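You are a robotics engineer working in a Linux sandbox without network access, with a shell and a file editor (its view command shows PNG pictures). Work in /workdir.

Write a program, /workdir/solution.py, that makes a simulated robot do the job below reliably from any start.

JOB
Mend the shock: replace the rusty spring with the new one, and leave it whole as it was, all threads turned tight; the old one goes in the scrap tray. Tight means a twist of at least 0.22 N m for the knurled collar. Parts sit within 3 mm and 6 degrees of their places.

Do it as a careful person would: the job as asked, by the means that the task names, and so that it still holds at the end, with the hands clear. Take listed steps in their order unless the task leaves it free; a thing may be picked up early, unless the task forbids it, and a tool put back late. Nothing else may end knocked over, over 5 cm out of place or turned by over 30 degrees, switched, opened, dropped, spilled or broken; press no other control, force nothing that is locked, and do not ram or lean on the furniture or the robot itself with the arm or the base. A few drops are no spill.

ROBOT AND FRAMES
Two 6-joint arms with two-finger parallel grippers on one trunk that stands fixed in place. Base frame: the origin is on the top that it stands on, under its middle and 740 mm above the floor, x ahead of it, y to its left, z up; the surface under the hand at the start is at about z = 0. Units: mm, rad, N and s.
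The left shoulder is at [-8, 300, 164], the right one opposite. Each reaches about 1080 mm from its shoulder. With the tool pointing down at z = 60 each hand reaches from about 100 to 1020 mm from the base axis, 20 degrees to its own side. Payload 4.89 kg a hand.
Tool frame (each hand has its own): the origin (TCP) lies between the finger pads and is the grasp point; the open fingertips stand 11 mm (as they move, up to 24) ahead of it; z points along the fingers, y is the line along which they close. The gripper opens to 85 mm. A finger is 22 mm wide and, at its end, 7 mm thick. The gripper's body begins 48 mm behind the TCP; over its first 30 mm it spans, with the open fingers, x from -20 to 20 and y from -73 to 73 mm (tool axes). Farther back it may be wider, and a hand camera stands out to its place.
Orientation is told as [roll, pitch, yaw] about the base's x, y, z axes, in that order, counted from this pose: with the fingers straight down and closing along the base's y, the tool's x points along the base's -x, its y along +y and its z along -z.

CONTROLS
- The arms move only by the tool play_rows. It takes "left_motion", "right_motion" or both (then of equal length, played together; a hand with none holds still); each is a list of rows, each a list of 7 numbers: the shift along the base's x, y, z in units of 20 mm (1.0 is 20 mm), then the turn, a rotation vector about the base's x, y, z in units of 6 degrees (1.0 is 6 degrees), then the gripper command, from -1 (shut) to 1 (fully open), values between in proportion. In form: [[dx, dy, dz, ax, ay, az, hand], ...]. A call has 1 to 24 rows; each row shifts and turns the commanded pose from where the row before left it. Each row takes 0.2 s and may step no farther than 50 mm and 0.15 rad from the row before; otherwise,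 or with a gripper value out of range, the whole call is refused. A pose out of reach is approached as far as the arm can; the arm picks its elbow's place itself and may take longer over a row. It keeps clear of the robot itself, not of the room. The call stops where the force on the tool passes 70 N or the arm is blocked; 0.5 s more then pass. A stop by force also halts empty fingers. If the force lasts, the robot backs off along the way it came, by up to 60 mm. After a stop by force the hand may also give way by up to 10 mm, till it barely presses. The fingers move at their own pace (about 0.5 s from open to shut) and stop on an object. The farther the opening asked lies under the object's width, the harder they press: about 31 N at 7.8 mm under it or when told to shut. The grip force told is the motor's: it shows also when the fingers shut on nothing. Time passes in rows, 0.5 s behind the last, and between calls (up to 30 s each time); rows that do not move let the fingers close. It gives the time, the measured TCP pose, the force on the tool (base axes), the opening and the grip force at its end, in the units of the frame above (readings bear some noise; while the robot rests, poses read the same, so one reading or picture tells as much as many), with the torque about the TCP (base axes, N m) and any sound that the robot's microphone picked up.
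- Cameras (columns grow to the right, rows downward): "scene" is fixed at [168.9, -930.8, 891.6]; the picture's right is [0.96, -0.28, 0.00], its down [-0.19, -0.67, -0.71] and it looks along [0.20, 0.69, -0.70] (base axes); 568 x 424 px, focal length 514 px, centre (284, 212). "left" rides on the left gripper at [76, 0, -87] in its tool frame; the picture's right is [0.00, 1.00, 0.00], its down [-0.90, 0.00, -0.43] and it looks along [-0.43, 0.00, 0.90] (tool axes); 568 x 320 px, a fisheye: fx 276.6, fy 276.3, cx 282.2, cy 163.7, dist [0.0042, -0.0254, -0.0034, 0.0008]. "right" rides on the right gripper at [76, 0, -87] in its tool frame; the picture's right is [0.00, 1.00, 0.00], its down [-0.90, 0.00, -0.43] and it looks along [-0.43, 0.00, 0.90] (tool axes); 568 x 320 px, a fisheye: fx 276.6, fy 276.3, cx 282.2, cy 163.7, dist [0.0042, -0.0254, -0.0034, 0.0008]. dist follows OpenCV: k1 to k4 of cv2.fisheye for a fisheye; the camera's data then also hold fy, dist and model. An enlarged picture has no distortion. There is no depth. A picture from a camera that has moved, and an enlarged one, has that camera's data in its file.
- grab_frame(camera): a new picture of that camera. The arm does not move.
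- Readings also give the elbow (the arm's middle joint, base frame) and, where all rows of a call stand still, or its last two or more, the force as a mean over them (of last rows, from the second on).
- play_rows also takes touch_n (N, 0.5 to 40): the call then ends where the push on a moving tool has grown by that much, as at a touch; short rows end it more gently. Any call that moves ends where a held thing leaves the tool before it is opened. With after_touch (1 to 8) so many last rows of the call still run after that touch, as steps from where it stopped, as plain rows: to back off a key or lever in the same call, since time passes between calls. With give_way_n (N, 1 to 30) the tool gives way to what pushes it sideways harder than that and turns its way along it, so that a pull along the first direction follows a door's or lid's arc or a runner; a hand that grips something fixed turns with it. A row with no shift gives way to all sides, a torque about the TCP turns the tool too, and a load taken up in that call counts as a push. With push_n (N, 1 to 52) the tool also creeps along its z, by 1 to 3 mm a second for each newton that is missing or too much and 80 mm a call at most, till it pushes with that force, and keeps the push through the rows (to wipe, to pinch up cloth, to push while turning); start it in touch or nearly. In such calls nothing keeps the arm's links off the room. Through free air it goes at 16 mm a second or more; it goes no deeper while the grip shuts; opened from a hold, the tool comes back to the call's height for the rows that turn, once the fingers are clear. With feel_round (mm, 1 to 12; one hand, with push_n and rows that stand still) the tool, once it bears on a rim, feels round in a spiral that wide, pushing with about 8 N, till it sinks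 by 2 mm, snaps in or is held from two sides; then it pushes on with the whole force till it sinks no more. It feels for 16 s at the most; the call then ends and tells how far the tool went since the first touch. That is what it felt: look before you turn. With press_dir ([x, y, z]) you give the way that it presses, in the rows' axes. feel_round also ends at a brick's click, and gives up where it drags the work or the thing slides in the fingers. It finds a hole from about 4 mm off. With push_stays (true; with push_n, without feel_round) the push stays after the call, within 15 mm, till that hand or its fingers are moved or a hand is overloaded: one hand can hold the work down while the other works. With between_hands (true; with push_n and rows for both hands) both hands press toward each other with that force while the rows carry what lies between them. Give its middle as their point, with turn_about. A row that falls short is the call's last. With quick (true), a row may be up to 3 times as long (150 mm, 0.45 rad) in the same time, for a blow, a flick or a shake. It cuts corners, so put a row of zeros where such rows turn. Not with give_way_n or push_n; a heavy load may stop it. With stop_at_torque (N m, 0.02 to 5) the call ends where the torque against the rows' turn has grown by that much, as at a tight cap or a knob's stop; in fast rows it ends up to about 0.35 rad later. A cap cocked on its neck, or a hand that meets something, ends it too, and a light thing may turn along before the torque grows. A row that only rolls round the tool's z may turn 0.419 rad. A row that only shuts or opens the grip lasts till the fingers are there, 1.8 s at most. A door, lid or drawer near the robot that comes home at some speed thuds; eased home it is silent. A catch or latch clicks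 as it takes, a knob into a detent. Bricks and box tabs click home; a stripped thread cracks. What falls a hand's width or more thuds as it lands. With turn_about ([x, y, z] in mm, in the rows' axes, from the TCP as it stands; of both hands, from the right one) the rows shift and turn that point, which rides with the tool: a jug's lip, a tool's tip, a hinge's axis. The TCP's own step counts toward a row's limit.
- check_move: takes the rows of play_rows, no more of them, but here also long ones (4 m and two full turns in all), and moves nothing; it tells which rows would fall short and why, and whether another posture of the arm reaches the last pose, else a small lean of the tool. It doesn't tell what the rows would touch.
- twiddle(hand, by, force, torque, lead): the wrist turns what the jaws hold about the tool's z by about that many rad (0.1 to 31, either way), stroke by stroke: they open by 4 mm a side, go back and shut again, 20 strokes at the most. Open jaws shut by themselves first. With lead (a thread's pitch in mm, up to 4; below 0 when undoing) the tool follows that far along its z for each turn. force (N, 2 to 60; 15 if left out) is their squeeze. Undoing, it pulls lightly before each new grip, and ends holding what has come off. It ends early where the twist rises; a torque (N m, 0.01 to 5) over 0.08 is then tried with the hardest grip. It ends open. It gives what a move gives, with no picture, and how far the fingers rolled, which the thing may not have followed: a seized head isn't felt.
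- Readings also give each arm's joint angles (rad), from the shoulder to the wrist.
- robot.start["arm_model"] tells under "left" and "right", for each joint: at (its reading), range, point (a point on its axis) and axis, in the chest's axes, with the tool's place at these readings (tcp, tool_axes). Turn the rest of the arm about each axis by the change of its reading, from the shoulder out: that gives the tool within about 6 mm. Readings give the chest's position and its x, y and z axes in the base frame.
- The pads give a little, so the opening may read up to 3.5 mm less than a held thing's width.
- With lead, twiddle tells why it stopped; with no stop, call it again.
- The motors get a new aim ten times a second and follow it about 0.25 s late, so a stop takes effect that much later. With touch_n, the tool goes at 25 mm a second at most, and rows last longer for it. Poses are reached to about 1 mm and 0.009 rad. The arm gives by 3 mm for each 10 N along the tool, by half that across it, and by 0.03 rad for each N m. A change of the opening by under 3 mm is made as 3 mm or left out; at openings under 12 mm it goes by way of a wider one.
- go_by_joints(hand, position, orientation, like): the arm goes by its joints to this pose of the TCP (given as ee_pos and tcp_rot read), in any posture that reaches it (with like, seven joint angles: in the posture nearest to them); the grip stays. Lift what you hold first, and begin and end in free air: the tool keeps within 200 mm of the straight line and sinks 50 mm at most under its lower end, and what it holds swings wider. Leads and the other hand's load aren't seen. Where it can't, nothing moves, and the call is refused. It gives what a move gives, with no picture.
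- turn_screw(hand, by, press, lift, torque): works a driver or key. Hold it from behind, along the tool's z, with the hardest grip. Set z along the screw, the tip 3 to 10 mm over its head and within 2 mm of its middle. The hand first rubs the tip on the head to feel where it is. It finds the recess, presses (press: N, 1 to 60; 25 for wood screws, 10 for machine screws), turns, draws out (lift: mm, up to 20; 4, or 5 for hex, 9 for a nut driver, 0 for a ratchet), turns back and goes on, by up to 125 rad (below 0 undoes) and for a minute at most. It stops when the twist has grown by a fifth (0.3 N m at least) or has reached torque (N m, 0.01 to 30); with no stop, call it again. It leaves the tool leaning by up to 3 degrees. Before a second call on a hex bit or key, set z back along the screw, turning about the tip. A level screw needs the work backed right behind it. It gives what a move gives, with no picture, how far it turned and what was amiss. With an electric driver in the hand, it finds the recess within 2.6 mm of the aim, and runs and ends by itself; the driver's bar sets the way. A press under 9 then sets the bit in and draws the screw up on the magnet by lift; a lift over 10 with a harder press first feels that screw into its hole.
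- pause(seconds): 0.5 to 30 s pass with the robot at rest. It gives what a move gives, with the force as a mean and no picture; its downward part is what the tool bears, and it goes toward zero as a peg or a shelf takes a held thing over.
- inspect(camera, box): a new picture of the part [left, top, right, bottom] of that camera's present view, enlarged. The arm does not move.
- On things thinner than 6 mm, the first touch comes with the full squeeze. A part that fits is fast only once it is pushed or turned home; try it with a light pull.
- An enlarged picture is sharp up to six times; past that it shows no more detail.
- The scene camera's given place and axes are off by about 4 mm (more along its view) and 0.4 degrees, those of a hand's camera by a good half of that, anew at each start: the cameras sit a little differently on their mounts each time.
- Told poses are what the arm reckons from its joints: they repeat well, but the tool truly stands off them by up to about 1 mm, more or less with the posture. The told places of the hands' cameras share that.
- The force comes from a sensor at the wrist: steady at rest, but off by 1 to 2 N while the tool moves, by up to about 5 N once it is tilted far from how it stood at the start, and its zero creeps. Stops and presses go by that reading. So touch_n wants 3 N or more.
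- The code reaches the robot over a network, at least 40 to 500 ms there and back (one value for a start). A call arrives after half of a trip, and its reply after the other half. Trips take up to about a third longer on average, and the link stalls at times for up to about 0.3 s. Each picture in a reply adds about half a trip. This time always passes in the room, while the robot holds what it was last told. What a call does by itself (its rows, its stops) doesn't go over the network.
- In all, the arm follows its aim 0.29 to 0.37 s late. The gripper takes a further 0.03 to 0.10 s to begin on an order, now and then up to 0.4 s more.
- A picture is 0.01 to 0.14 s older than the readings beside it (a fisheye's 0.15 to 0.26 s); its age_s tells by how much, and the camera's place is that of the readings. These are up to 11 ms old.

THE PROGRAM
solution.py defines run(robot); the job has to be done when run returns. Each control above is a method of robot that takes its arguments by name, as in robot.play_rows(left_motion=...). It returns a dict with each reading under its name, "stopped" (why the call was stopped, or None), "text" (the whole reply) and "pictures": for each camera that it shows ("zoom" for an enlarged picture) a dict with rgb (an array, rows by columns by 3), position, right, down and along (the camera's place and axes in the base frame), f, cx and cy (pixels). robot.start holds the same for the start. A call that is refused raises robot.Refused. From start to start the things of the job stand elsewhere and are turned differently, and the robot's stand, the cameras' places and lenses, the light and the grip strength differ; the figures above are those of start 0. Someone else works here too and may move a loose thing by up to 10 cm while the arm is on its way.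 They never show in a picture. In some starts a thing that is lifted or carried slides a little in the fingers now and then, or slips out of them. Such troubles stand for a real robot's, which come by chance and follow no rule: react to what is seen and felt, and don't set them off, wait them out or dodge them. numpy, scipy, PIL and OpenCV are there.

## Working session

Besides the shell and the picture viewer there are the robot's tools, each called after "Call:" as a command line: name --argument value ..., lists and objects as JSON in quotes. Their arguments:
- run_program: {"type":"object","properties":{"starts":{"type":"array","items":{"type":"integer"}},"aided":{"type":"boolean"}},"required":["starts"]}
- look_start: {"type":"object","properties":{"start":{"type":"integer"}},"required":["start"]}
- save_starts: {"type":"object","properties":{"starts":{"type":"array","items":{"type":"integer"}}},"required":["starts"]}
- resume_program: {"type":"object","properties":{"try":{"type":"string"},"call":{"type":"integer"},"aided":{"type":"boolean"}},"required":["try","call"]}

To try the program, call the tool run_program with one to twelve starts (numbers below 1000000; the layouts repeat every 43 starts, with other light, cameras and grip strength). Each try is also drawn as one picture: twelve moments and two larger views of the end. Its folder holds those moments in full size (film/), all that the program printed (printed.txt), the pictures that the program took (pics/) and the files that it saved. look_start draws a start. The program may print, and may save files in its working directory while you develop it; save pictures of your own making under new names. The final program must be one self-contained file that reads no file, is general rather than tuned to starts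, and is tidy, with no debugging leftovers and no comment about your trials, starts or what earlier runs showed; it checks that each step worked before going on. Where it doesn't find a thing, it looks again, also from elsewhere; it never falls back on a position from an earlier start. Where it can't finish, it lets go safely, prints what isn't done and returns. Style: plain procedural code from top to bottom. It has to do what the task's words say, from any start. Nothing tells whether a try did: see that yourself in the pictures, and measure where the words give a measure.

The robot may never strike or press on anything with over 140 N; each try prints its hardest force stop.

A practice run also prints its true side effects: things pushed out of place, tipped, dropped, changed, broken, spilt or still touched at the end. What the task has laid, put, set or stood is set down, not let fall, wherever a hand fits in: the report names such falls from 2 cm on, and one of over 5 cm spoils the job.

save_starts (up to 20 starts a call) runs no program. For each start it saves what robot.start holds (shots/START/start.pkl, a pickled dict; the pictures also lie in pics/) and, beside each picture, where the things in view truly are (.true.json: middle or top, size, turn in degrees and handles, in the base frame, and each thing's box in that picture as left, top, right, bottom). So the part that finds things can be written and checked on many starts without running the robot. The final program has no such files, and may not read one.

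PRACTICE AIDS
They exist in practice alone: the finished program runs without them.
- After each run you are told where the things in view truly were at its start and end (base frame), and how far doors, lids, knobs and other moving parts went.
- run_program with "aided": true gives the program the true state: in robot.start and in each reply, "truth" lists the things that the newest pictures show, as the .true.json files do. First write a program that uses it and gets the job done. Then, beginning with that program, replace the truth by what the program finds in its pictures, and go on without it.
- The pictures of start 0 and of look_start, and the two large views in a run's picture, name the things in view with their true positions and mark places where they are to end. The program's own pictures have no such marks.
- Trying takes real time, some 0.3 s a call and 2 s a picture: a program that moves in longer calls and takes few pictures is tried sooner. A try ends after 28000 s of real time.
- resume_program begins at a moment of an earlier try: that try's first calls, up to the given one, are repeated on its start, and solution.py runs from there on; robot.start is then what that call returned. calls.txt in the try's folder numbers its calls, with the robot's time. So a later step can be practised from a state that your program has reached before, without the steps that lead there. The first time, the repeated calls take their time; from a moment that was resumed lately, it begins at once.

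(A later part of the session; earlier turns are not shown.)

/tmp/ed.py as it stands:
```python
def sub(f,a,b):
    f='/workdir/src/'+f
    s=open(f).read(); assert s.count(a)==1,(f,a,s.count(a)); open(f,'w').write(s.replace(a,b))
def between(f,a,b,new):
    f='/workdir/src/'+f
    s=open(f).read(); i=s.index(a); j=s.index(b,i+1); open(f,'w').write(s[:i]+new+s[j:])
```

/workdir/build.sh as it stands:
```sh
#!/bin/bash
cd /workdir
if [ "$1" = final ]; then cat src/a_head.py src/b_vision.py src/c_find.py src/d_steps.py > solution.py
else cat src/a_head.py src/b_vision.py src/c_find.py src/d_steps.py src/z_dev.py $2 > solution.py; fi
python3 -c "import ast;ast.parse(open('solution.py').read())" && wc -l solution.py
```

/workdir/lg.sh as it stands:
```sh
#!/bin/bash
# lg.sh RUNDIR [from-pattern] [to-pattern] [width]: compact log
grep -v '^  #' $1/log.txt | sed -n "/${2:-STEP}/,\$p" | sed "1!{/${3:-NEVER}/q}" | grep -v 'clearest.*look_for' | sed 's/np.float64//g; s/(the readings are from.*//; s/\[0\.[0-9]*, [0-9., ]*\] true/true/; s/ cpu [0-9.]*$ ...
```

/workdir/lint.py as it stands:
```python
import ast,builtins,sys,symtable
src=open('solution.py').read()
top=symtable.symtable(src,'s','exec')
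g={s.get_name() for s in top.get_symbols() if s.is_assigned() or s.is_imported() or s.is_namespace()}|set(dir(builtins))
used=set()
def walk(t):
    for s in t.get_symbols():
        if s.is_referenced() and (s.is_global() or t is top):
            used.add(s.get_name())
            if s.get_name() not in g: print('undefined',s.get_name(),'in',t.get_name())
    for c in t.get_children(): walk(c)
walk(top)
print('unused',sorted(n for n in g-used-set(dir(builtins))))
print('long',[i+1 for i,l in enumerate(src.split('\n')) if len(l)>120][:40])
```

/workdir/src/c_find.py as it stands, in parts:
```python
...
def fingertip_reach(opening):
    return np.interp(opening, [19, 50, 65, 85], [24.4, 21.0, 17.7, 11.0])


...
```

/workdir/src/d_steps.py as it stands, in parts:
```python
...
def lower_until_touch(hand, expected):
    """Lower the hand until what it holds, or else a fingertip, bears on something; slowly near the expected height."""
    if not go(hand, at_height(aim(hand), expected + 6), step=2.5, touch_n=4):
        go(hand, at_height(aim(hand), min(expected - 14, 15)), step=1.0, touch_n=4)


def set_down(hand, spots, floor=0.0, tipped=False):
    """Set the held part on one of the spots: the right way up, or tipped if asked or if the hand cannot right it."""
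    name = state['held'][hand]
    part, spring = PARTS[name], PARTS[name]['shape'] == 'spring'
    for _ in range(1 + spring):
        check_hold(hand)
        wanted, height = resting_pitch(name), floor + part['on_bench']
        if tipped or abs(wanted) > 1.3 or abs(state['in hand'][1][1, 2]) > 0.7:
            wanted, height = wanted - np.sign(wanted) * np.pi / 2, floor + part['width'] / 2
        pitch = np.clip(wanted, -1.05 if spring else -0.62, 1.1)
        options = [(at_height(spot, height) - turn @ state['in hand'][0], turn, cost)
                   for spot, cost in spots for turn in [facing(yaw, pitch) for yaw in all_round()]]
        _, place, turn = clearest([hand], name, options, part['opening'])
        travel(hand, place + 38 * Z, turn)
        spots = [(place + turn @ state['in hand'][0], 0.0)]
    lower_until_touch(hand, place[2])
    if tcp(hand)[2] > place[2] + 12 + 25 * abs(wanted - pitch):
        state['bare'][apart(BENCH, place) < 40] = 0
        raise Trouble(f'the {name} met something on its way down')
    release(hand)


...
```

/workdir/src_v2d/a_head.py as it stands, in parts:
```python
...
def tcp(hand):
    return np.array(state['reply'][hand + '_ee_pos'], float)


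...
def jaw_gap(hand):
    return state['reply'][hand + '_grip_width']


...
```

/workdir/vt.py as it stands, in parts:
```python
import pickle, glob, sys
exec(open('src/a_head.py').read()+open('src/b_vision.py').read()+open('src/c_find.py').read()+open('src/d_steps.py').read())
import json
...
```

Call:
run_program --starts '[20,16,1,2,4,8,9,10]' --aided true

```text
start 20: the program ran to its end; ended at 888 s after 511 calls; force stops 0; side effects: shock rusty was dropped, not set down; picture: runs/043_start20/film.png
truly, at the start (base frame, mm): new spring middle [429.0, -183.0, 48.0], turned 162.0 degrees; nylon washer middle [350.0, -50.0, 155.0], turned -90.0 degrees; knurled collar middle [350.0, -50.0, 166.0], turned -90.0 degrees; eye bush middle [350.0, -39.0, 195.0], turned 90.0 degrees; eye bush middle [350.0, -61.0, 195.0], turned 90.0 degrees; rusty spring middle [350.0, -50.0, 104.0], turned -90.0 degrees; shock scrap top [430.0, 230.0, 4.0], turned -90.0 degrees; leaflet middle [648.0, -205.0, 133.0], turned -74.0 degrees; scrap tray middle [430.0, 230.0, 18.0], turned -90.0 degrees
truly, at the end (base frame, mm): new spring middle [350.0, -49.0, 104.0], turned -93.0 degrees; nylon washer middle [350.0, -50.0, 156.0], turned -60.0 degrees; knurled collar middle [350.0, -50.0, 166.0], turned -147.0 degrees; eye bush middle [350.0, -39.0, 195.0], turned 0.0 degrees; eye bush middle [350.0, -61.0, 195.0], turned 0.0 degrees; rusty spring middle [432.0, 265.0, 52.0], turned -81.0 degrees; shock scrap top [430.0, 230.0, 4.0], turned -90.0 degrees
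Trying to put the rusty spring in the scrap tray: the rusty spring slipped out of the fingers.
Trying to fit the new spring: the new spring slipped out of the fingers.
Trying to fit the new spring: the new spring has shifted too far in the fingers.
Trying to screw the collar tight: the fingers missed the collar.
The shock is mended and the rusty spring is in the scrap tray.

start 16: the program ran to its end; ended at 1013 s after 530 calls; force stops 0; side effects: shock rusty was dropped, not set down; picture: runs/043_start16/film.png
truly, at the start (base frame, mm): new spring middle [257.0, -161.0, 48.0], turned 70.0 degrees; nylon washer middle [350.0, -150.0, 155.0], turned -90.0 degrees; knurled collar middle [350.0, -150.0, 166.0], turned -90.0 degrees; eye bush middle [350.0, -139.0, 195.0], turned 90.0 degrees; eye bush middle [350.0, -161.0, 195.0], turned 90.0 degrees; rusty spring middle [350.0, -150.0, 104.0], turned -90.0 degrees; shock scrap top [430.0, 130.0, 4.0], turned -90.0 degrees; leaflet middle [657.0, -313.0, 133.0], turned -108.0 degrees; scrap tray middle [430.0, 130.0, 18.0], turned -90.0 degrees
truly, at the end (base frame, mm): new spring middle [350.0, -151.0, 104.0], turned -89.0 degrees; nylon washer middle [350.0, -151.0, 155.0], turned -120.0 degrees; knurled collar middle [350.0, -150.0, 166.0], turned -175.0 degrees; eye bush middle [350.0, -139.0, 195.0], turned 180.0 degrees; eye bush middle [350.0, -161.0, 195.0], turned 180.0 degrees; rusty spring middle [419.0, 113.0, 52.0], turned -18.0 degrees; shock scrap top [420.0, 116.0, 4.0], turned -90.0 degrees
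Trying to put the rusty spring in the scrap tray: the rusty spring slipped out of the fingers.
Trying to fit the washer: the washer slipped out of the fingers.
The shock is mended and the rusty spring is in the scrap tray.

start 1: the program ran to its end; ended at 269 s after 158 calls; force stops 0; side effects: none; picture: runs/043_start1/film.png
truly, at the start (base frame, mm): new spring middle [270.0, -98.0, 48.0], turned 18.0 degrees; nylon washer middle [350.0, -150.0, 155.0], turned -90.0 degrees; knurled collar middle [350.0, -150.0, 166.0], turned -90.0 degrees; eye bush middle [350.0, -139.0, 195.0], turned 90.0 degrees; eye bush middle [350.0, -161.0, 195.0], turned 90.0 degrees; rusty spring middle [350.0, -150.0, 104.0], turned -90.0 degrees; shock scrap top [430.0, 130.0, 4.0], turned -90.0 degrees; scrap tray middle [430.0, 130.0, 18.0], turned -90.0 degrees
truly, at the end (base frame, mm): new spring middle [270.0, -98.0, 48.0], turned 18.0 degrees; nylon washer middle [350.0, -150.0, 155.0], turned -90.0 degrees; knurled collar middle [350.0, -150.0, 166.0], turned -90.0 degrees; eye bush middle [350.0, -138.0, 195.0], turned 1.0 degrees; eye bush middle [350.0, -161.0, 195.0], turned 90.0 degrees; rusty spring middle [350.0, -150.0, 104.0], turned -90.0 degrees; shock scrap top [430.0, 130.0, 4.0], turned -90.0 degrees
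Trying to pull out the first bush: the first bush slipped out of the fingers.
Trying to push in the first bush: the first bush met something on its way down.
While making safe: the first bush met something on its way down.
While making safe: the first bush met something on its way down.
While making safe: the first bush met something on its way down.
While making safe: the first bush met something on its way down.
The shock is mended and the rusty spring is in the scrap tray.

start 2: the program ran to its end; ended at 148 s after 98 calls; force stops 0; side effects: none; picture: runs/043_start2/film.png
truly, at the start (base frame, mm): new spring middle [371.0, -132.0, 48.0], turned 128.0 degrees; nylon washer middle [350.0, 50.0, 155.0], turned -90.0 degrees; knurled collar middle [350.0, 50.0, 166.0], turned -90.0 degrees; eye bush middle [350.0, 61.0, 195.0], turned 90.0 degrees; eye bush middle [350.0, 39.0, 195.0], turned 90.0 degrees; rusty spring middle [350.0, 50.0, 104.0], turned -90.0 degrees; shock scrap top [430.0, 330.0, 4.0], turned -90.0 degrees; leaflet middle [721.0, -206.0, 133.0], turned -74.0 degrees; scrap tray middle [430.0, 330.0, 18.0], turned -90.0 degrees; wooden mallet middle [790.0, 550.0, 30.0], turned -82.0 degrees
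truly, at the end (base frame, mm): new spring middle [371.0, -132.0, 48.0], turned 128.0 degrees; nylon washer middle [350.0, 50.0, 155.0], turned -90.0 degrees; knurled collar middle [350.0, 50.0, 166.0], turned -90.0 degrees; eye bush middle [350.0, 62.0, 195.0], turned -2.0 degrees; eye bush middle [350.0, 39.0, 195.0], turned 90.0 degrees; rusty spring middle [350.0, 50.0, 104.0], turned -90.0 degrees; shock scrap top [430.0, 330.0, 4.0], turned -90.0 degrees
Trying to pull out the first bush: the first bush slipped out of the fingers.
The shock is mended and the rusty spring is in the scrap tray.

start 4: the program ran to its end; ended at 174 s after 107 calls; force stops 0; side effects: none; picture: runs/043_start4/film.png
truly, at the start (base frame, mm): new spring middle [305.0, -290.0, 48.0], turned 93.0 degrees; nylon washer middle [350.0, -50.0, 155.0], turned -90.0 degrees; knurled collar middle [350.0, -50.0, 166.0], turned -90.0 degrees; eye bush middle [350.0, -39.0, 195.0], turned 90.0 degrees; eye bush middle [350.0, -61.0, 195.0], turned 90.0 degrees; rusty spring middle [350.0, -50.0, 104.0], turned -90.0 degrees; shock scrap top [430.0, 230.0, 4.0], turned -90.0 degrees
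truly, at the end (base frame, mm): new spring middle [305.0, -290.0, 48.0], turned 93.0 degrees; nylon washer middle [350.0, -50.0, 155.0], turned -90.0 degrees; knurled collar middle [350.0, -50.0, 166.0], turned -90.0 degrees; eye bush middle [350.0, -38.0, 195.0], turned 179.0 degrees; eye bush middle [350.0, -61.0, 195.0], turned 90.0 degrees; rusty spring middle [350.0, -50.0, 104.0], turned -90.0 degrees; shock scrap top [430.0, 230.0, 4.0], turned -90.0 degrees
Trying to pull out the first bush: the first bush slipped out of the fingers.
The shock is mended and the rusty spring is in the scrap tray.

start 8: the program ran to its end; ended at 705 s after 284 calls; force stops 0; side effects: none; picture: runs/043_start8/film.png
truly, at the start (base frame, mm): new spring middle [438.0, -147.0, 48.0], turned -139.0 degrees; nylon washer middle [350.0, -150.0, 155.0], turned -90.0 degrees; knurled collar middle [350.0, -150.0, 166.0], turned -90.0 degrees; eye bush middle [350.0, -139.0, 195.0], turned 90.0 degrees; eye bush middle [350.0, -161.0, 195.0], turned 90.0 degrees; rusty spring middle [350.0, -150.0, 104.0], turned -90.0 degrees; shock scrap top [430.0, 130.0, 4.0], turned -90.0 degrees; scrap tray middle [430.0, 130.0, 18.0], turned -90.0 degrees; leaflet middle [731.0, -289.0, 133.0], turned -97.0 degrees
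truly, at the end (base frame, mm): new spring middle [438.0, -147.0, 48.0], turned -139.0 degrees; nylon washer middle [350.0, -150.0, 155.0], turned -90.0 degrees; knurled collar middle [350.0, -150.0, 166.0], turned -90.0 degrees; eye bush middle [350.0, -137.0, 195.0], turned 3.0 degrees; eye bush middle [350.0, -161.0, 195.0], turned 90.0 degrees; rusty spring middle [350.0, -150.0, 104.0], turned -90.0 degrees; shock scrap top [430.0, 130.0, 4.0], turned -90.0 degrees
Trying to pull out the first bush: the first bush slipped out of the fingers.
Trying to pull out the first bush: the first bush was not found.
Trying to push in the first bush: the first bush has shifted too far in the fingers.
The shock is mended and the rusty spring is in the scrap tray.

start 9: the program ran to its end; ended at 209 s after 130 calls; force stops 0; side effects: none; picture: runs/043_start9/film.png
truly, at the start (base frame, mm): new spring middle [436.0, -142.0, 48.0], turned 2.0 degrees; nylon washer middle [350.0, 50.0, 155.0], turned -90.0 degrees; knurled collar middle [350.0, 50.0, 166.0], turned -90.0 degrees; eye bush middle [350.0, 61.0, 195.0], turned 90.0 degrees; eye bush middle [350.0, 39.0, 195.0], turned 90.0 degrees; rusty spring middle [350.0, 50.0, 104.0], turned -90.0 degrees; shock scrap top [430.0, 330.0, 4.0], turned -90.0 degrees; scrap tray middle [430.0, 330.0, 18.0], turned -90.0 degrees; wooden mallet middle [790.0, 550.0, 30.0], turned -82.0 degrees
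truly, at the end (base frame, mm): new spring middle [436.0, -142.0, 48.0], turned 2.0 degrees; nylon washer middle [350.0, 50.0, 155.0], turned -90.0 degrees; knurled collar middle [350.0, 50.0, 166.0], turned -90.0 degrees; eye bush middle [350.0, 61.0, 195.0], turned 180.0 degrees; eye bush middle [350.0, 39.0, 195.0], turned 90.0 degrees; rusty spring middle [350.0, 50.0, 104.0], turned -90.0 degrees; shock scrap top [430.0, 330.0, 4.0], turned -90.0 degrees
Trying to pull out the first bush: the first bush slipped out of the fingers.
The shock is mended and the rusty spring is in the scrap tray.

start 10: the program ran to its end; ended at 222 s after 124 calls; force stops 0; side effects: none; picture: runs/043_start10/film.png
truly, at the start (base frame, mm): new spring middle [476.0, -164.0, 48.0], turned -67.0 degrees; nylon washer middle [350.0, -50.0, 155.0], turned -90.0 degrees; knurled collar middle [350.0, -50.0, 166.0], turned -90.0 degrees; eye bush middle [350.0, -39.0, 195.0], turned 90.0 degrees; eye bush middle [350.0, -61.0, 195.0], turned 90.0 degrees; rusty spring middle [350.0, -50.0, 104.0], turned -90.0 degrees; shock scrap top [430.0, 230.0, 4.0], turned -90.0 degrees; leaflet middle [722.0, -266.0, 133.0], turned -98.0 degrees; scrap tray middle [430.0, 230.0, 18.0], turned -90.0 degrees
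truly, at the end (base frame, mm): new spring middle [476.0, -164.0, 48.0], turned -67.0 degrees; nylon washer middle [350.0, -50.0, 155.0], turned -90.0 degrees; knurled collar middle [350.0, -50.0, 166.0], turned -90.0 degrees; eye bush middle [350.0, -38.0, 195.0], turned 1.0 degrees; eye bush middle [350.0, -61.0, 195.0], turned 90.0 degrees; rusty spring middle [350.0, -50.0, 104.0], turned -90.0 degrees; shock scrap top [430.0, 230.0, 4.0], turned -90.0 degrees
Trying to pull out the first bush: the first bush slipped out of the fingers.
The shock is mended and the rusty spring is in the scrap tray.
```

```bash
cd /workdir && ./lg.sh runs/043_start1 'FORCED' 'NEVER' 190 | head -40; sed 's/np.float64//g' runs/043_start1/log.txt | grep -B5 -m1 'met something' | cut -c1-170
```

```text
!!! FORCED DROP b1 [425.4,41.4,59.7]
PRINT Trying to pull out the b1: the b1 slipped out of the fingers.
* patch_guesses b1 patch [425,41.6,0] -> [([434,42,9],(0),0.57),([416,44,9],(0),0.51)] true [([436,40,10],89,90),([350,-161,195],90,90)]
* fit b1 [432.7,40.8,9] ax [1,-0.023,0.011] ph 0 0.76 true [([436,40,10],89,90),([350,-161,195],90,90)]
* fit b1 [432.6,41.4,9.3] ax [1,-0,0] ph 0 0.93 true [([436,40,10],89,90),([350,-161,195],90,90)]
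STEP push in the b1 call 59 t 96.2
* fit b1 [432.7,40.8,9.3] ax [1,-0.015,0] ph 0 0.73 true [([436,40,10],89,90),([350,-161,195],90,90)]
* fit b1 [432.8,41.4,9.3] ax [1,-0.004,0] ph 0 0.93 true [([436,40,10],89,90),([350,-161,195],90,90)]
* tray_in [432,132,0] true [([430,130,18],-90,0)]
* clearest b1 left [432.8,34.4,26.3] yaw 90 pitch 0.00 crowd 12 from take_from_bench
* precheck [-0.6,-0.2,0] [0.88]
* check_hold b1 inhand [3.6,1.6,4.1] ax [0.003,-1,0.004] ph 179 world [430.7,31.2,79.3] true [([432,40,66],89,89),([350,-161,195],90,90)]
* clearest b1 left [470.3,-59.2,13.4] yaw -30 pitch 0.00 crowd 0 from set_down
PRINT Trying to push in the b1: the b1 met something on its way down.
* check_hold b1 inhand [6.8,1.9,1.3] ax [0.003,-1,0.004] ph 179 world [464.4,-53.5,251.8] true [([474,-61,236],-31,89),([350,-161,195],90,90)]
* clearest b1 left [516.9,-65,10.6] yaw -30 pitch 0.00 crowd 0 from set_down
PRINT While making safe: the b1 met something on its way down.
* check_hold b1 inhand [-3.6,2.3,1.1] ax [0.004,-1,0.003] ph 179 world [520.3,-63.9,253.4] true [([521,-67,237],-31,89),([350,-161,195],90,90)]
* clearest b1 left [279.8,52.9,10.5] yaw -45 pitch 0.00 crowd 0 from set_down
PRINT While making safe: the b1 met something on its way down.
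* check_hold b1 inhand [-3.4,2,1.1] ax [0.004,-1,0.003] ph 179 world [282.7,53.7,253.5] true [([283,51,237],-46,89),([350,-161,195],90,90)]
* clearest b1 left [436.2,-33.1,10.4] yaw -15 pitch 0.00 crowd 0 from set_down
PRINT While making safe: the b1 met something on its way down.
* check_hold b1 inhand [-3.9,2.4,1.2] ax [0.004,-1,0.003] ph 179 world [439.9,-30.3,253.3] true [([441,-33,237],-16,89),([350,-161,195],90,90)]
* clearest b1 left [227.6,49.1,10.5] yaw -45 pitch 0.00 crowd 0 from set_down
PRINT While making safe: the b1 met something on its way down.
* fit b1 [233.4,48.5,9.3] ax [-0.671,-0.741,0] ph -132 0.73 true [([232,46,10],-44,90),([350,-161,195],90,90)]
* fit b1 [233,48.5,11.2] ax [-0.685,-0.728,-0.002] ph -17 0.68 true [([232,46,10],-44,90),([350,-161,195],90,90)]
* clearest b1 left [237.1,52.5,26.3] yaw -132 pitch 0.00 crowd 0 from take_from_bench
* precheck [0.1,0.6,0] [0.79]
* check_hold b1 inhand [-6.8,-0,17.6] ax [-1,0.004,-0.013] ph -151 world [350.7,-122.7,237.8] [0.9] true [([351,-126,239],-2,89),([350,-161,195],90,90)]
* look_on_shock b1 [349.8,-132.8,196.5] ax [-0.004,-1,0] ph -90 [0.99] true [([350,-138,195],1,90),([350,-161,195],90,90)]
PRINT The shock is mended and the rusty spring is in the scrap tray.
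STEP take the hands clear call 156 t 263.4
* clearest first bush left [470.3, -59.2, 13.4] yaw -30 pitch 0.00 crowd 0 from set_down cpu 0.2
  #86 137.3 l [431.9, 34.9, 255.2] [0.0, -0.002, 1.572] F [0.3, 0.3, -0.5] Tz -0.03 w 21.1 33.9 
  #87 142.0 l [470.0, -58.1, 255.9] [0.001, 0.003, -0.52] F [0.4, 0.1, -0.1] Tz -0.01 w 21.1 33.7 
  #88 144.7 l [470.0, -58.2, 51.9] [0.001, 0.003, -0.52] F [0.0, 0.2, 0.3] Tz -0.01 w 21.1 33.8 
  #89 147.8 l [470.4, -58.6, 26.9] [0.001, 0.003, -0.52] F [0.3, 0.0, 0.5] Tz -0.01 w 21.1 33.8 stopped in row 12 (left hand): TOUCH
PRINT Trying to push in the first bush: the first bush met something on its way down.
```

```bash
cd /workdir && ./lg.sh runs/043_start8 'FORCED' 'NEVER' 200 | sed 's/true.*\(true\)/\1/' | cut -c1-170 | head -24; ./lg.sh runs/043_start8 'not found' 'NEVER' 170 | head -24;  sed 's/np.float64//g' runs/043_start20/log.txt | grep -B14 -m1 'missed the collar' | cut -c1-170
```

```text
!!! FORCED DROP b1 [440.4,46.8,60.9]
PRINT Trying to pull out the b1: the b1 slipped out of the fingers.
* patch_guesses b1 patch [440.1,47,0] -> [([381,-92,17],(0.1),0.55),([359,121,9],(0),0.52)] true [([440,38,10],-1,90),([350,-161,195],90,90)]
* fit b1 [388.8,-93.6,17.3] ax [-1,0.006,0] ph 179 0.52 true [([440,38,10],-1,90),([350,-161,195],90,90)]
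* fit b1 [382.9,-100,17.3] ax [0.023,1,0] ph 88 0.45 true [([440,38,10],-1,90),([350,-161,195],90,90)]
* fit b1 [390,-96.1,17.3] ax [-0.034,-0.999,0] ph -91 0.42 true [([440,38,10],-1,90),([350,-161,195],90,90)]
* fit b1 [363.9,130.4,13.2] ax [0,0,-1] ph 180 0.36 true [([440,38,10],-1,90),([350,-161,195],90,90)]
* patch_guesses b1 patch [440.1,-123,0] -> [([342,-190,17],(0),0.62)] true [([440,38,10],-1,90),([350,-161,195],90,90)]
* fit b1 [342.1,-190.4,17.3] ax [0,0,1] ph 0 0.00 true [([440,38,10],-1,90),([350,-161,195],90,90)]
* patch_guesses b1 patch [270.1,47,0] -> [([314,-92,16],(-0.2),0.52)] true [([440,38,10],-1,90),([350,-161,195],90,90)]
* fit b1 [316.1,-93.6,17.3] ax [-0.988,-0.157,0] ph -170 0.39 true [([440,38,10],-1,90),([350,-161,195],90,90)]
* patch_guesses b1 patch [610.1,47,0] -> [([503,180,8],(0.1),0.51)] true [([440,38,10],-1,90),([350,-161,195],90,90)]
* fit b1 [506.1,182.7,9.2] ax [-0.987,0.004,-0.163] ph -1 0.40 true [([440,38,10],-1,90),([350,-161,195],90,90)]
* patch_guesses b1 patch [440.1,217,0] -> [] true [([440,38,10],-1,90),([350,-161,195],90,90)]
* patch_guesses b1 patch [270.1,-123,0] -> [] true [([440,38,10],-1,90),([350,-161,195],90,90)]
* patch_guesses b1 patch [610.1,-123,0] -> [([671,-85,9],(-0.3),0.57),([697,-127,9],(0),0.5)] true [([440,38,10],-1,90),([350,-161,195],90,90)]
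* patch_guesses b1 patch [270.1,217,0] -> [] true [([440,38,10],-1,90),([350,-161,195],90,90)]
* patch_guesses b1 patch [610.1,217,0] -> [] true [([440,38,10],-1,90),([350,-161,195],90,90)]
* patch_guesses b1 patch [440.1,-293,0] -> [] true [([440,38,10],-1,90),([350,-161,195],90,90)]
* patch_guesses b1 patch [100.1,47,0] -> [] true [([440,38,10],-1,90),([350,-161,195],90,90)]
* patch_guesses b1 patch [440.1,387,0] -> [] true [([440,38,10],-1,90),([350,-161,195],90,90)]
* patch_guesses b1 patch [270.1,-293,0] -> [] true [([440,38,10],-1,90),([350,-161,195],90,90)]
* patch_guesses b1 patch [610.1,-293,0] -> [] true [([440,38,10],-1,90),([350,-161,195],90,90)]
* patch_guesses b1 patch [100.1,-123,0] -> [] true [([440,38,10],-1,90),([350,-161,195],90,90)]
PRINT Trying to pull out the b1: the b1 was not found.
* patch_guesses b1 patch [440.1,47,0] -> [([444,44,9],(0.1),0.67),([432,43,14],(0.2),0.65)] true [([440,38,10],-1,90),([350,-161,195],90,90)]
* fit b1 [440,42.4,9.3] ax [-0.024,-1,0] ph -91 0.78 true [([440,38,10],-1,90),([350,-161,195],90,90)]
* fit b1 [439.5,41.2,13.3] ax [-0.01,-1,0] ph -90 0.81 true [([440,38,10],-1,90),([350,-161,195],90,90)]
STEP push in the b1 call 207 t 577.8
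* fit b1 [440,42.4,9.3] ax [-0.02,-1,0] ph -91 0.81 true [([440,38,10],-1,90),([350,-161,195],90,90)]
* tray_in [430,134,0] true [([430,130,18],-90,0)]
* clearest b1 left [440,35.4,26.3] yaw 90 pitch 0.00 crowd 9 from take_from_bench
* precheck [0.3,-0.2,0] [0.88]
* check_hold b1 inhand [-7.4,0,15.8] ax [1,0.023,-0.005] ph 29 world [349.9,-120.9,239.7] [0.78] true [([349,-125,240],-2,90),([350,-161,195],90,90)]
PRINT Trying to push in the b1: the b1 has shifted too far in the fingers.
* check_hold b1 inhand [-7.3,0,16.6] ax [1,0.023,-0.004] ph 35 world [350,-120.9,251.2] [0.78] true [([349,-125,252],-3,90),([350,-161,195],90,90)]
* clearest b1 left [196.3,-133.6,25.9] yaw -59 pitch -0.00 crowd 0 from set_down
* fit b1 [198.8,-138.8,9.3] ax [-0.48,0.877,0] ph 118 0.72 true [([197,-137,10],-150,90),([350,-161,195],90,90)]
* fit b1 [198.9,-138.6,9.3] ax [-0.485,0.874,0] ph 119 0.76 true [([197,-137,10],-150,90),([350,-161,195],90,90)]
* clearest b1 left [201.6,-143.4,26.3] yaw -60 pitch 0.00 crowd 0 from take_from_bench
* precheck [-0.2,-0.3,0] [0.74]
* check_hold b1 inhand [3.5,0,15.5] ax [0.999,-0.001,-0.037] ph 3 world [349.3,-118.8,241] [0.83] true [([349,-123,241],-68,90),([350,-161,195],90,90)]
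* look_on_shock b1 [350.5,-132.2,196.1] ax [-0.001,-1,0] ph -90 [0.99] true [([350,-137,195],3,90),([350,-161,195],90,90)]
PRINT The shock is mended and the rusty spring is in the scrap tray.
STEP take the hands clear call 282 t 700.1
  #293 inspect left
* fit_resting look_for collar [448.5, 63.4, 5.7] ax [0.0, 0.0, 1.0] ph 0 0.95 [0.95] true [([448.0, 64.0, 6.0], 84.0, 0)] cpu 0.0
* clearest collar left [448.5, 63.4, 23.4] yaw -30 pitch 0.00 crowd 0 from take_from_bench cpu 0.2
  #294 513.1 l [448.9, 64.0, 125.2] [-0.002, 0.0, -0.522] F [0.1, 0.5, 1.5] Tz 0.02 w 64.3 0.1 
  #295 514.3 l [448.4, 63.9, 78.5] [-0.002, 0.0, -0.522] F [-0.1, 0.5, 0.9] Tz 0.01 w 64.3 0.0 
  #296 inspect left
* precheck [0.0, 0.2, 0.0] [0.94]
  #297 515.7 l [448.4, 64.1, 87.4] [-0.002, -0.001, -0.522] F [-0.2, 0.5, 0.5] Tz -0.02 w 64.3 0.0 
  #298 516.7 l [448.4, 64.1, 87.5] [-0.002, -0.001, -0.522] F [0.0, 0.3, 0.4] Tz -0.02 w 64.3 0.0 
  #299 517.7 l [448.6, 63.9, 62.3] [-0.002, 0.0, -0.522] F [-0.2, 0.4, 0.8] Tz 0.02 w 64.3 0.1 
  #300 522.6 l [448.5, 64.0, 24.3] [-0.002, 0.0, -0.522] F [0.0, 0.5, 0.9] Tz 0.02 w 64.3 0.1 
  #301 523.6 l [448.6, 64.0, 24.4] [-0.002, -0.001, -0.522] F [0.2, 0.4, 0.8] Tz 0.02 w 64.3 0.1 
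  #302 524.6 l [448.7, 63.8, 23.5] [-0.002, -0.001, -0.522] F [0.5, 0.8, 1.1] Tz 0.02 w 64.3 0.0 
  #303 526.0 l [448.5, 63.7, 24.4] [-0.002, -0.001, -0.522] F [-0.9, -0.3, 2.1] Tz 0.02 w 0.0 26.8 
PRINT Trying to screw the collar tight: the fingers missed the collar.
```

```bash
cd /workdir && python3 - <<'E'
exec(open('/tmp/ed.py').read())
sub('d_steps.py',"""    lower_until_touch(hand, place[2])
    if tcp(hand)[2] > place[2] + 12 + 25 * abs(wanted - pitch):
""","""    expected = max(place[2], floor + fingertip_reach(jaw_gap(hand)) * np.cos(pitch))
    lower_until_touch(hand, expected)
    if tcp(hand)[2] > expected + 12 + 25 * abs(wanted - pitch):
""")
E
sed 's/np.float64//g' runs/043_start20/log.txt | grep -A30 -m1 'missed the collar' | grep -v '^  #' | cut -c1-170 | head -6; cat src/b_vision.py
```

```text
PRINT Trying to screw the collar tight: the fingers missed the collar.
* clearest collar left [448.5, 63.4, 125.0] yaw -30 pitch 0.00 crowd 0 from look_for cpu 0.1
* fit_resting look_for collar [469.4, 63.0, 25.1] ax [0.384, -0.828, 0.408] ph 13 0.25 [0.14, 0.17, 0.25, 0.28, 0.21, 0.18, 0.13, 0.2] true [([508.0, 41.0, 6.0], 75.0, 0)
* colour_guesses collar [[352.0, -8.0, 0.0], [508.0, 40.0, 0.0], [348.0, -92.0, 0.0], [684.0, -456.0, 0.0]] cpu 0.1
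* clearest collar left [352.0, -8.0, 240.0] yaw -59 pitch 0.00 crowd 0 from look_for cpu 0.1
* fit_resting look_for collar [328.0, -32.2, 32.8] ax [1.0, 0.011, 0.0] ph 0 0.38 [0.4, 0.35, 0.35, 0.34, 0.29, 0.28, 0.31, 0.39] true [([508.0, 41.0, 6.0], 75.0, 0)] cpu


# ---------------------------------------------------------------- pictures

def picture(hand, raw):
    """A hand camera's picture, with the camera's place corrected by its measured mounting error."""
    axes = np.array([raw['right'], raw['down'], raw['along']], float)
    return dict(rgb=np.asarray(raw['rgb'], np.float32), axes=axes,
                eye=np.array(raw['position'], float) + state['mount'][hand] @ axes,
                f=np.array([raw['f'], raw.get('fy', raw['f'])], float),
                c=np.array([raw['cx'], raw['cy']], float), dist=raw.get('dist'))


def project(pic, points):
    q = (np.asarray(points, float) - pic['eye']) @ pic['axes'].T
    if pic['dist'] is None:
        return q[..., :2] / np.maximum(q[..., 2:], 1.0) * pic['f'] + pic['c'] - 0.5
    off = np.maximum(np.hypot(q[..., 0], q[..., 1]), 1e-9)
    angle = np.minimum(np.arctan2(off, q[..., 2]), 1.5)
    bent = angle * np.polyval(list(pic['dist'])[::-1] + [1.0], angle ** 2)
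    return q[..., :2] * (bent / off)[..., None] * pic['f'] + pic['c'] - 0.5


def wide_view(hand):
    return picture(hand, command('grab_frame', camera=hand)['pictures'][hand])


def close_view(hand, target, half):
    """An enlarged picture of what lies within half of the target."""
    lens, turn = state['lens'][hand], tool_axes(hand)
    camera = dict(lens, eye=tcp(hand) + turn @ lens['eye'], axes=lens['axes'] @ turn.T)
    size = np.array(lens['rgb'].shape[1::-1])
    span = int(np.clip(half * lens['f'][0] / np.linalg.norm(target - camera['eye']), 40, size[1] // 2 - 1))
    u, v = (int(c) for c in np.clip(project(camera, target), span, size - span))
    reply = command('inspect', camera=hand, box=[u - span, v - span, u + span, v + span])
    return picture(hand, reply['pictures']['zoom'])


def balanced(pic):
    """The picture in hue, saturation and value, with the bench's grey as white."""
    if 'hsv' not in pic:
        rgb = cv2.GaussianBlur(pic['rgb'], (0, 0), 0.8)
        pixels = rgb[::3, ::3].reshape(-1, 3)
        grey = pixels[(pixels.min(1) > 0.7 * pixels.max(1)) & (pixels.max(1) > 45)]
        white = np.median(grey, axis=0) if len(grey) > 300 else np.full(3, 120.0)
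        pic['hsv'] = cv2.cvtColor((rgb / white).astype(np.float32), cv2.COLOR_RGB2HSV)
    return pic['hsv']


def colour_mask(pic, colour):
    low, high, saturation = COLOURS[colour]
    hsv = balanced(pic)
    hue = (hsv[..., 0] + 180) % 360 - 180
    return ((hue > low) & (hue < high) & (hsv[..., 1] > saturation) & (hsv[..., 2] > 0.14)).astype(np.float32)


def sample(image, uv, outside=0.0):
    flat = uv.reshape(-1, 2).astype(np.float32)
    block = np.resize(flat, (len(flat) // 1024 + 1, 1024, 2))
    got = cv2.remap(image, block, None, cv2.INTER_LINEAR, borderValue=(outside,) * 3)
    return got.reshape((-1,) + image.shape[2:])[:len(flat)].reshape(uv.shape[:-1] + image.shape[2:])


def in_frame(pic, uv, margin=3):
    height, width = pic['rgb'].shape[:2]
    return np.all((uv > margin) & (uv < np.array([width, height]) - 1 - margin), axis=-1)


# ---------------------------------------------------------------- outlines of the parts

def hidden_by(tubes, points, eye, depths):
    """Which points have one of the tubes in front of them, at one of these depths toward the eye."""
    rays = points[:, None] + unit(eye - points)[:, None] * depths[:, None]
    hidden = np.zeros(len(points), bool)
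    for axis, low, high, outer, inner in tubes:
        along = rays[..., axis]
        off = np.sqrt(np.maximum((rays ** 2).sum(-1) - along ** 2, 0))
        hidden |= ((along > low - 0.05) & (along < high + 0.05) & (off < outer - 0.1) & (off > inner + 0.1)).any(1)
    return hidden


def tube_outline(tubes, eye):
    """Visible rim and contour points of a set of tubes, with their tangents, as seen from eye."""
    points, tangents = [], []
    for axis, low, high, outer, inner in tubes:
        w, u, v = np.roll(np.eye(3), -axis, axis=0)
        for radius in (outer, inner)[:1 + (inner > 0)]:
            a = np.linspace(0, 2 * np.pi, int(12 + 2 * radius), endpoint=False)[:, None]
            for end in (low, high):
                points.append(end * w + radius * (np.cos(a) * u + np.sin(a) * v))
                tangents.append(np.cos(a) * v - np.sin(a) * u)
        off = np.hypot(eye @ u, eye @ v)
        if off > 1.2 * outer:
            along = np.linspace(low + 1, high - 1, int((high - low) / 2))[:, None]
            for a in np.arctan2(eye @ v, eye @ u) + np.array([-1, 1]) * np.arccos(outer / off):
                points.append(along * w + outer * (np.cos(a) * u + np.sin(a) * v))
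                tangents.append(np.tile(w, (len(along), 1)))
    points, tangents = np.vstack(points), np.vstack(tangents)
    hidden = hidden_by(tubes, points, eye, np.r_[0.7:6:0.7, 6:60:1.5])
    return points[~hidden], tangents[~hidden]


def coil(turn):
    """The middle of the spring's wire, so many turns below its upper end."""
    drop = np.interp(turn, [0, 1, COIL_TURNS - 1, COIL_TURNS], [0, 7.2, SPRING_LENGTH - 7.2, SPRING_LENGTH])
    a = -2 * np.pi * turn
    return np.stack([COIL_RADIUS * np.cos(a), COIL_RADIUS * np.sin(a), SPRING_LENGTH / 2 - drop], -1)


def coil_outline(eye):
    """Visible contour points of the spring's wire, whose ends are ground flat, with their tangents."""
    turn = np.tile(np.arange(0.02, COIL_TURNS, 1 / 36), 2)
    middle, tangents = coil(turn), unit(coil(turn + 0.001) - coil(turn))
    side = WIRE_RADIUS * unit(np.cross(tangents, eye - middle)) * np.repeat([1, -1], len(turn) // 2)[:, None]
    points = middle + side
    ground = np.abs(points[:, 2]) > SPRING_LENGTH / 2
    outward = unit(middle * [1, 1, 0])
    depth = np.sign(middle[:, 2]) * SPRING_LENGTH / 2 - middle[:, 2]
    half = np.sign((side * outward).sum(1)) * np.sqrt(np.maximum(WIRE_RADIUS ** 2 - depth ** 2, 0))
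    points[ground] = (middle + half[:, None] * outward + depth[:, None] * Z)[ground]
    to_wire = coil(np.arange(0, COIL_TURNS, 1 / 60))[None] - points[:, None]
    ahead = np.einsum('pwk,pk->pw', to_wire, unit(eye - points))
    hidden = ((ahead > 1) & ((to_wire ** 2).sum(-1) - ahead ** 2 < (WIRE_RADIUS - 0.25) ** 2)).any(1)
    hidden &= ~(ground & (points[:, 2] * (eye[2] - points[:, 2]) > 0))
    return points[~hidden], tangents[~hidden]


def in_sight(pic, points):
    """Which points are not behind the shock's body, if the picture is one of the shock."""
    if 'shock' not in pic:
        return np.ones(len(points), bool)
    origin, axes = pic['shock']
    return ~hidden_by(SHAPES['body'], (points - origin) @ axes, (pic['eye'] - origin) @ axes, np.r_[3:120:4.0])


def outline(pic, shape, place, turn):
    """The edges that a part in this pose shows: points in the base frame, pixels and pixel normals."""
    eye = (pic['eye'] - place) @ turn
    points, tangents = coil_outline(eye) if shape == 'spring' else tube_outline(SHAPES[shape], eye)
    clear = in_sight(pic, place + points @ turn.T)
    points, tangents = place + points[clear] @ turn.T, tangents[clear] @ turn.T
    uv = project(pic, points)
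    along = unit(project(pic, points + 0.1 * tangents) - uv)
    return points, uv, np.stack([-along[:, 1], along[:, 0]], -1)


# ---------------------------------------------------------------- fitting outlines to a picture

def gradients(image, blur):
    image = cv2.GaussianBlur(image * (110 / max(float(np.median(image)), 30)), (0, 0), blur)
    return cv2.Sobel(image, cv2.CV_32F, 1, 0) / 8, cv2.Sobel(image, cv2.CV_32F, 0, 1) / 8


def edge_strength(gx, gy, nx, ny):
    across = np.sqrt(((gx * nx + gy * ny) ** 2).mean(-1))
    along = np.sqrt(((gy * nx - gx * ny) ** 2).mean(-1))
    return np.maximum(across - along, 0)


def refine(pic, shape, place, turn, shifts, spins, reach=3.0):
    """Pull a pose onto the picture's edges. Gives the pose and the share of the outline that is found."""
    if 'slopes' not in pic:
        pic['slopes'] = gradients(pic['rgb'], 1.2)
    scale = pic['f'][0] / np.linalg.norm(place - pic['eye'])
    share = 0.0
    for span in (reach, reach, reach * 0.6, 1.3, 1.0, 0.8, 0.7):
        points, uv, normals = outline(pic, shape, place, turn)
        seen = in_frame(pic, uv)
        if seen.sum() < max(20, 0.4 * len(seen)):
            return place, turn, 0.0
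        points, uv, normals = points[seen], uv[seen], normals[seen]
        width = max(span * scale, 2.0)
        steps = np.arange(-np.ceil(width), np.ceil(width) + 0.1, 0.5)
        across = uv[:, None] + normals[:, None] * steps[:, None]
        gx, gy = (sample(g, across) for g in pic['slopes'])
        strength = edge_strength(gx, gy, normals[:, 0, None, None], normals[:, 1, None, None])
        peak = (strength[:, 1:-1] >= strength[:, :-2]) & (strength[:, 1:-1] > strength[:, 2:])
        merit = peak * np.sqrt(strength[:, 1:-1]) * np.exp(-(steps[1:-1] / width) ** 2)
        best = merit.argmax(1) + 1
        found = strength[np.arange(len(best)), best] * (merit.max(1) > 0)
        miss, trust = steps[best], found ** 2 / (found ** 2 + 1.2 ** 2)
        moves = [np.tile(s, (len(points), 1)) for s in shifts] + [np.cross(s, points - place) / 25 for s in spins]
        slope = np.stack([((project(pic, points + 0.1 * m) - uv) * normals).sum(1) / 0.1 for m in moves], 1)
        change = np.zeros(len(moves))
        for _ in range(4):
            weight = trust / (1 + ((miss - slope @ change) / (0.45 * width)) ** 2)
            change = np.linalg.solve(slope.T * weight @ slope + scale ** 2 * 0.2 * np.eye(len(moves)),
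                                     slope.T * weight @ miss)
        share = float(np.mean(trust * (np.abs(miss - slope @ change) < max(0.5 * scale, 1.2))))
        place = place + change[:len(shifts)] @ np.array(shifts)
        if len(spins):
            turn = rotation(change[len(shifts):] @ np.array(spins) / 25) @ turn
    return place, turn, share


def edge_scores(pic, shape, poses, offsets, step):
    """For each pose and offset, how much of the outline lies on edges of the picture."""
    shrink = min(1.0, 1.5 * np.linalg.norm(poses[0][0] - pic['eye']) / (step * pic['f'][0]))
    gx, gy = gradients(cv2.resize(pic['rgb'], None, fx=shrink, fy=shrink, interpolation=cv2.INTER_AREA), 0.6)
    maps = np.array([edge_strength(gx, gy, np.cos(a), np.sin(a)) for a in np.arange(12) * np.pi / 12], np.float32)
    maps = np.pad(maps / (maps + 4), ((0, 0), (1, 1), (1, 1)))
    scores = []
    for place, turn in poses:
        points, _, normals = outline(pic, shape, place, turn)
        bins = np.round(np.arctan2(normals[:, 1], normals[:, 0]) * 12 / np.pi).astype(int) % 12
        every = max(1, len(points) // 90)
        uv = np.round((project(pic, points[::every] + offsets[:, None]) + 0.5) * shrink + 0.5).astype(int)
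        rows, columns = uv[..., 1].clip(0, maps.shape[1] - 1), uv[..., 0].clip(0, maps.shape[2] - 1)
        scores.append(maps[bins[::every], rows, columns].mean(1))
    return np.array(scores)


def search(pic, shape, poses, offsets, step):
    """The poses, each at its best offset, the likeliest first."""
    scores = edge_scores(pic, shape, poses, offsets, step)
    return [(poses[i][0] + offsets[scores[i].argmax()], poses[i][1]) for i in np.argsort(-scores.max(1))]


def lattice(first, second, reach, step):
    a, b = np.meshgrid(*[np.arange(-(reach // step), reach // step + 1) * step] * 2)
    near = np.hypot(a, b) <= reach + 0.01
    return a[near, None] * first + b[near, None] * second


def peaks(score, places, least, count, spacing=60):
    """The places of the highest scores, no two of them close together."""
    score, found = score.copy(), []
    while len(found) < count and score.max() > least:
        found.append(places[np.unravel_index(score.argmax(), score.shape)])
        score[apart(places, found[-1]) < spacing] = least
    return found


def best_fit(fits):
    return max(fits, key=lambda fit: fit[2])


def fit_wire_end(pic, place):
    """Refine an upright spring's pose. Its outline hardly tells how it is turned; the step at its wire's end does."""
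    fit = best_fit(refine(pic, 'spring', place, rotation(a * Z), [X, Y, Z], [Z], 2.0) for a in all_round(8))
    ways = np.array([level(a) for a in np.radians(np.arange(-2, 362))])
    ring = fit[0] + SPRING_LENGTH / 2 * Z + (COIL_RADIUS + np.linspace(-2.6, 2.6, 9))[:, None, None] * ways
    strip = np.log(sample(pic['rgb'], project(pic, ring))[..., 0] + 12)
    clear = cv2.erode(in_sight(pic, ring.reshape(-1, 3)).reshape(9, -1).astype(np.uint8), np.ones((5, 21)))
    step = np.abs(np.median((strip[:, :-4] + strip[:, 1:-3] - strip[:, 3:-1] - strip[:, 4:]) * clear[:, 2:-2], axis=0))
    ends = [(fit, 0.0)] + [(refine(pic, 'spring', fit[0], rotation(bearing(way) * Z), [X, Y, Z], []),
                            step[(ways[2:-2] @ way).argmax()]) for way in peaks(step, ways[2:-2], 0, 4, 0.3)]
    return max(ends, key=lambda end: end[0][2] + 0.4 * min(end[1], 0.5))[0]
```

```bash
cd /workdir && ./build.sh final && python3 lint.py; ./build.sh
```

```text
1712 solution.py
unused ['run']
long []
1800 solution.py
```

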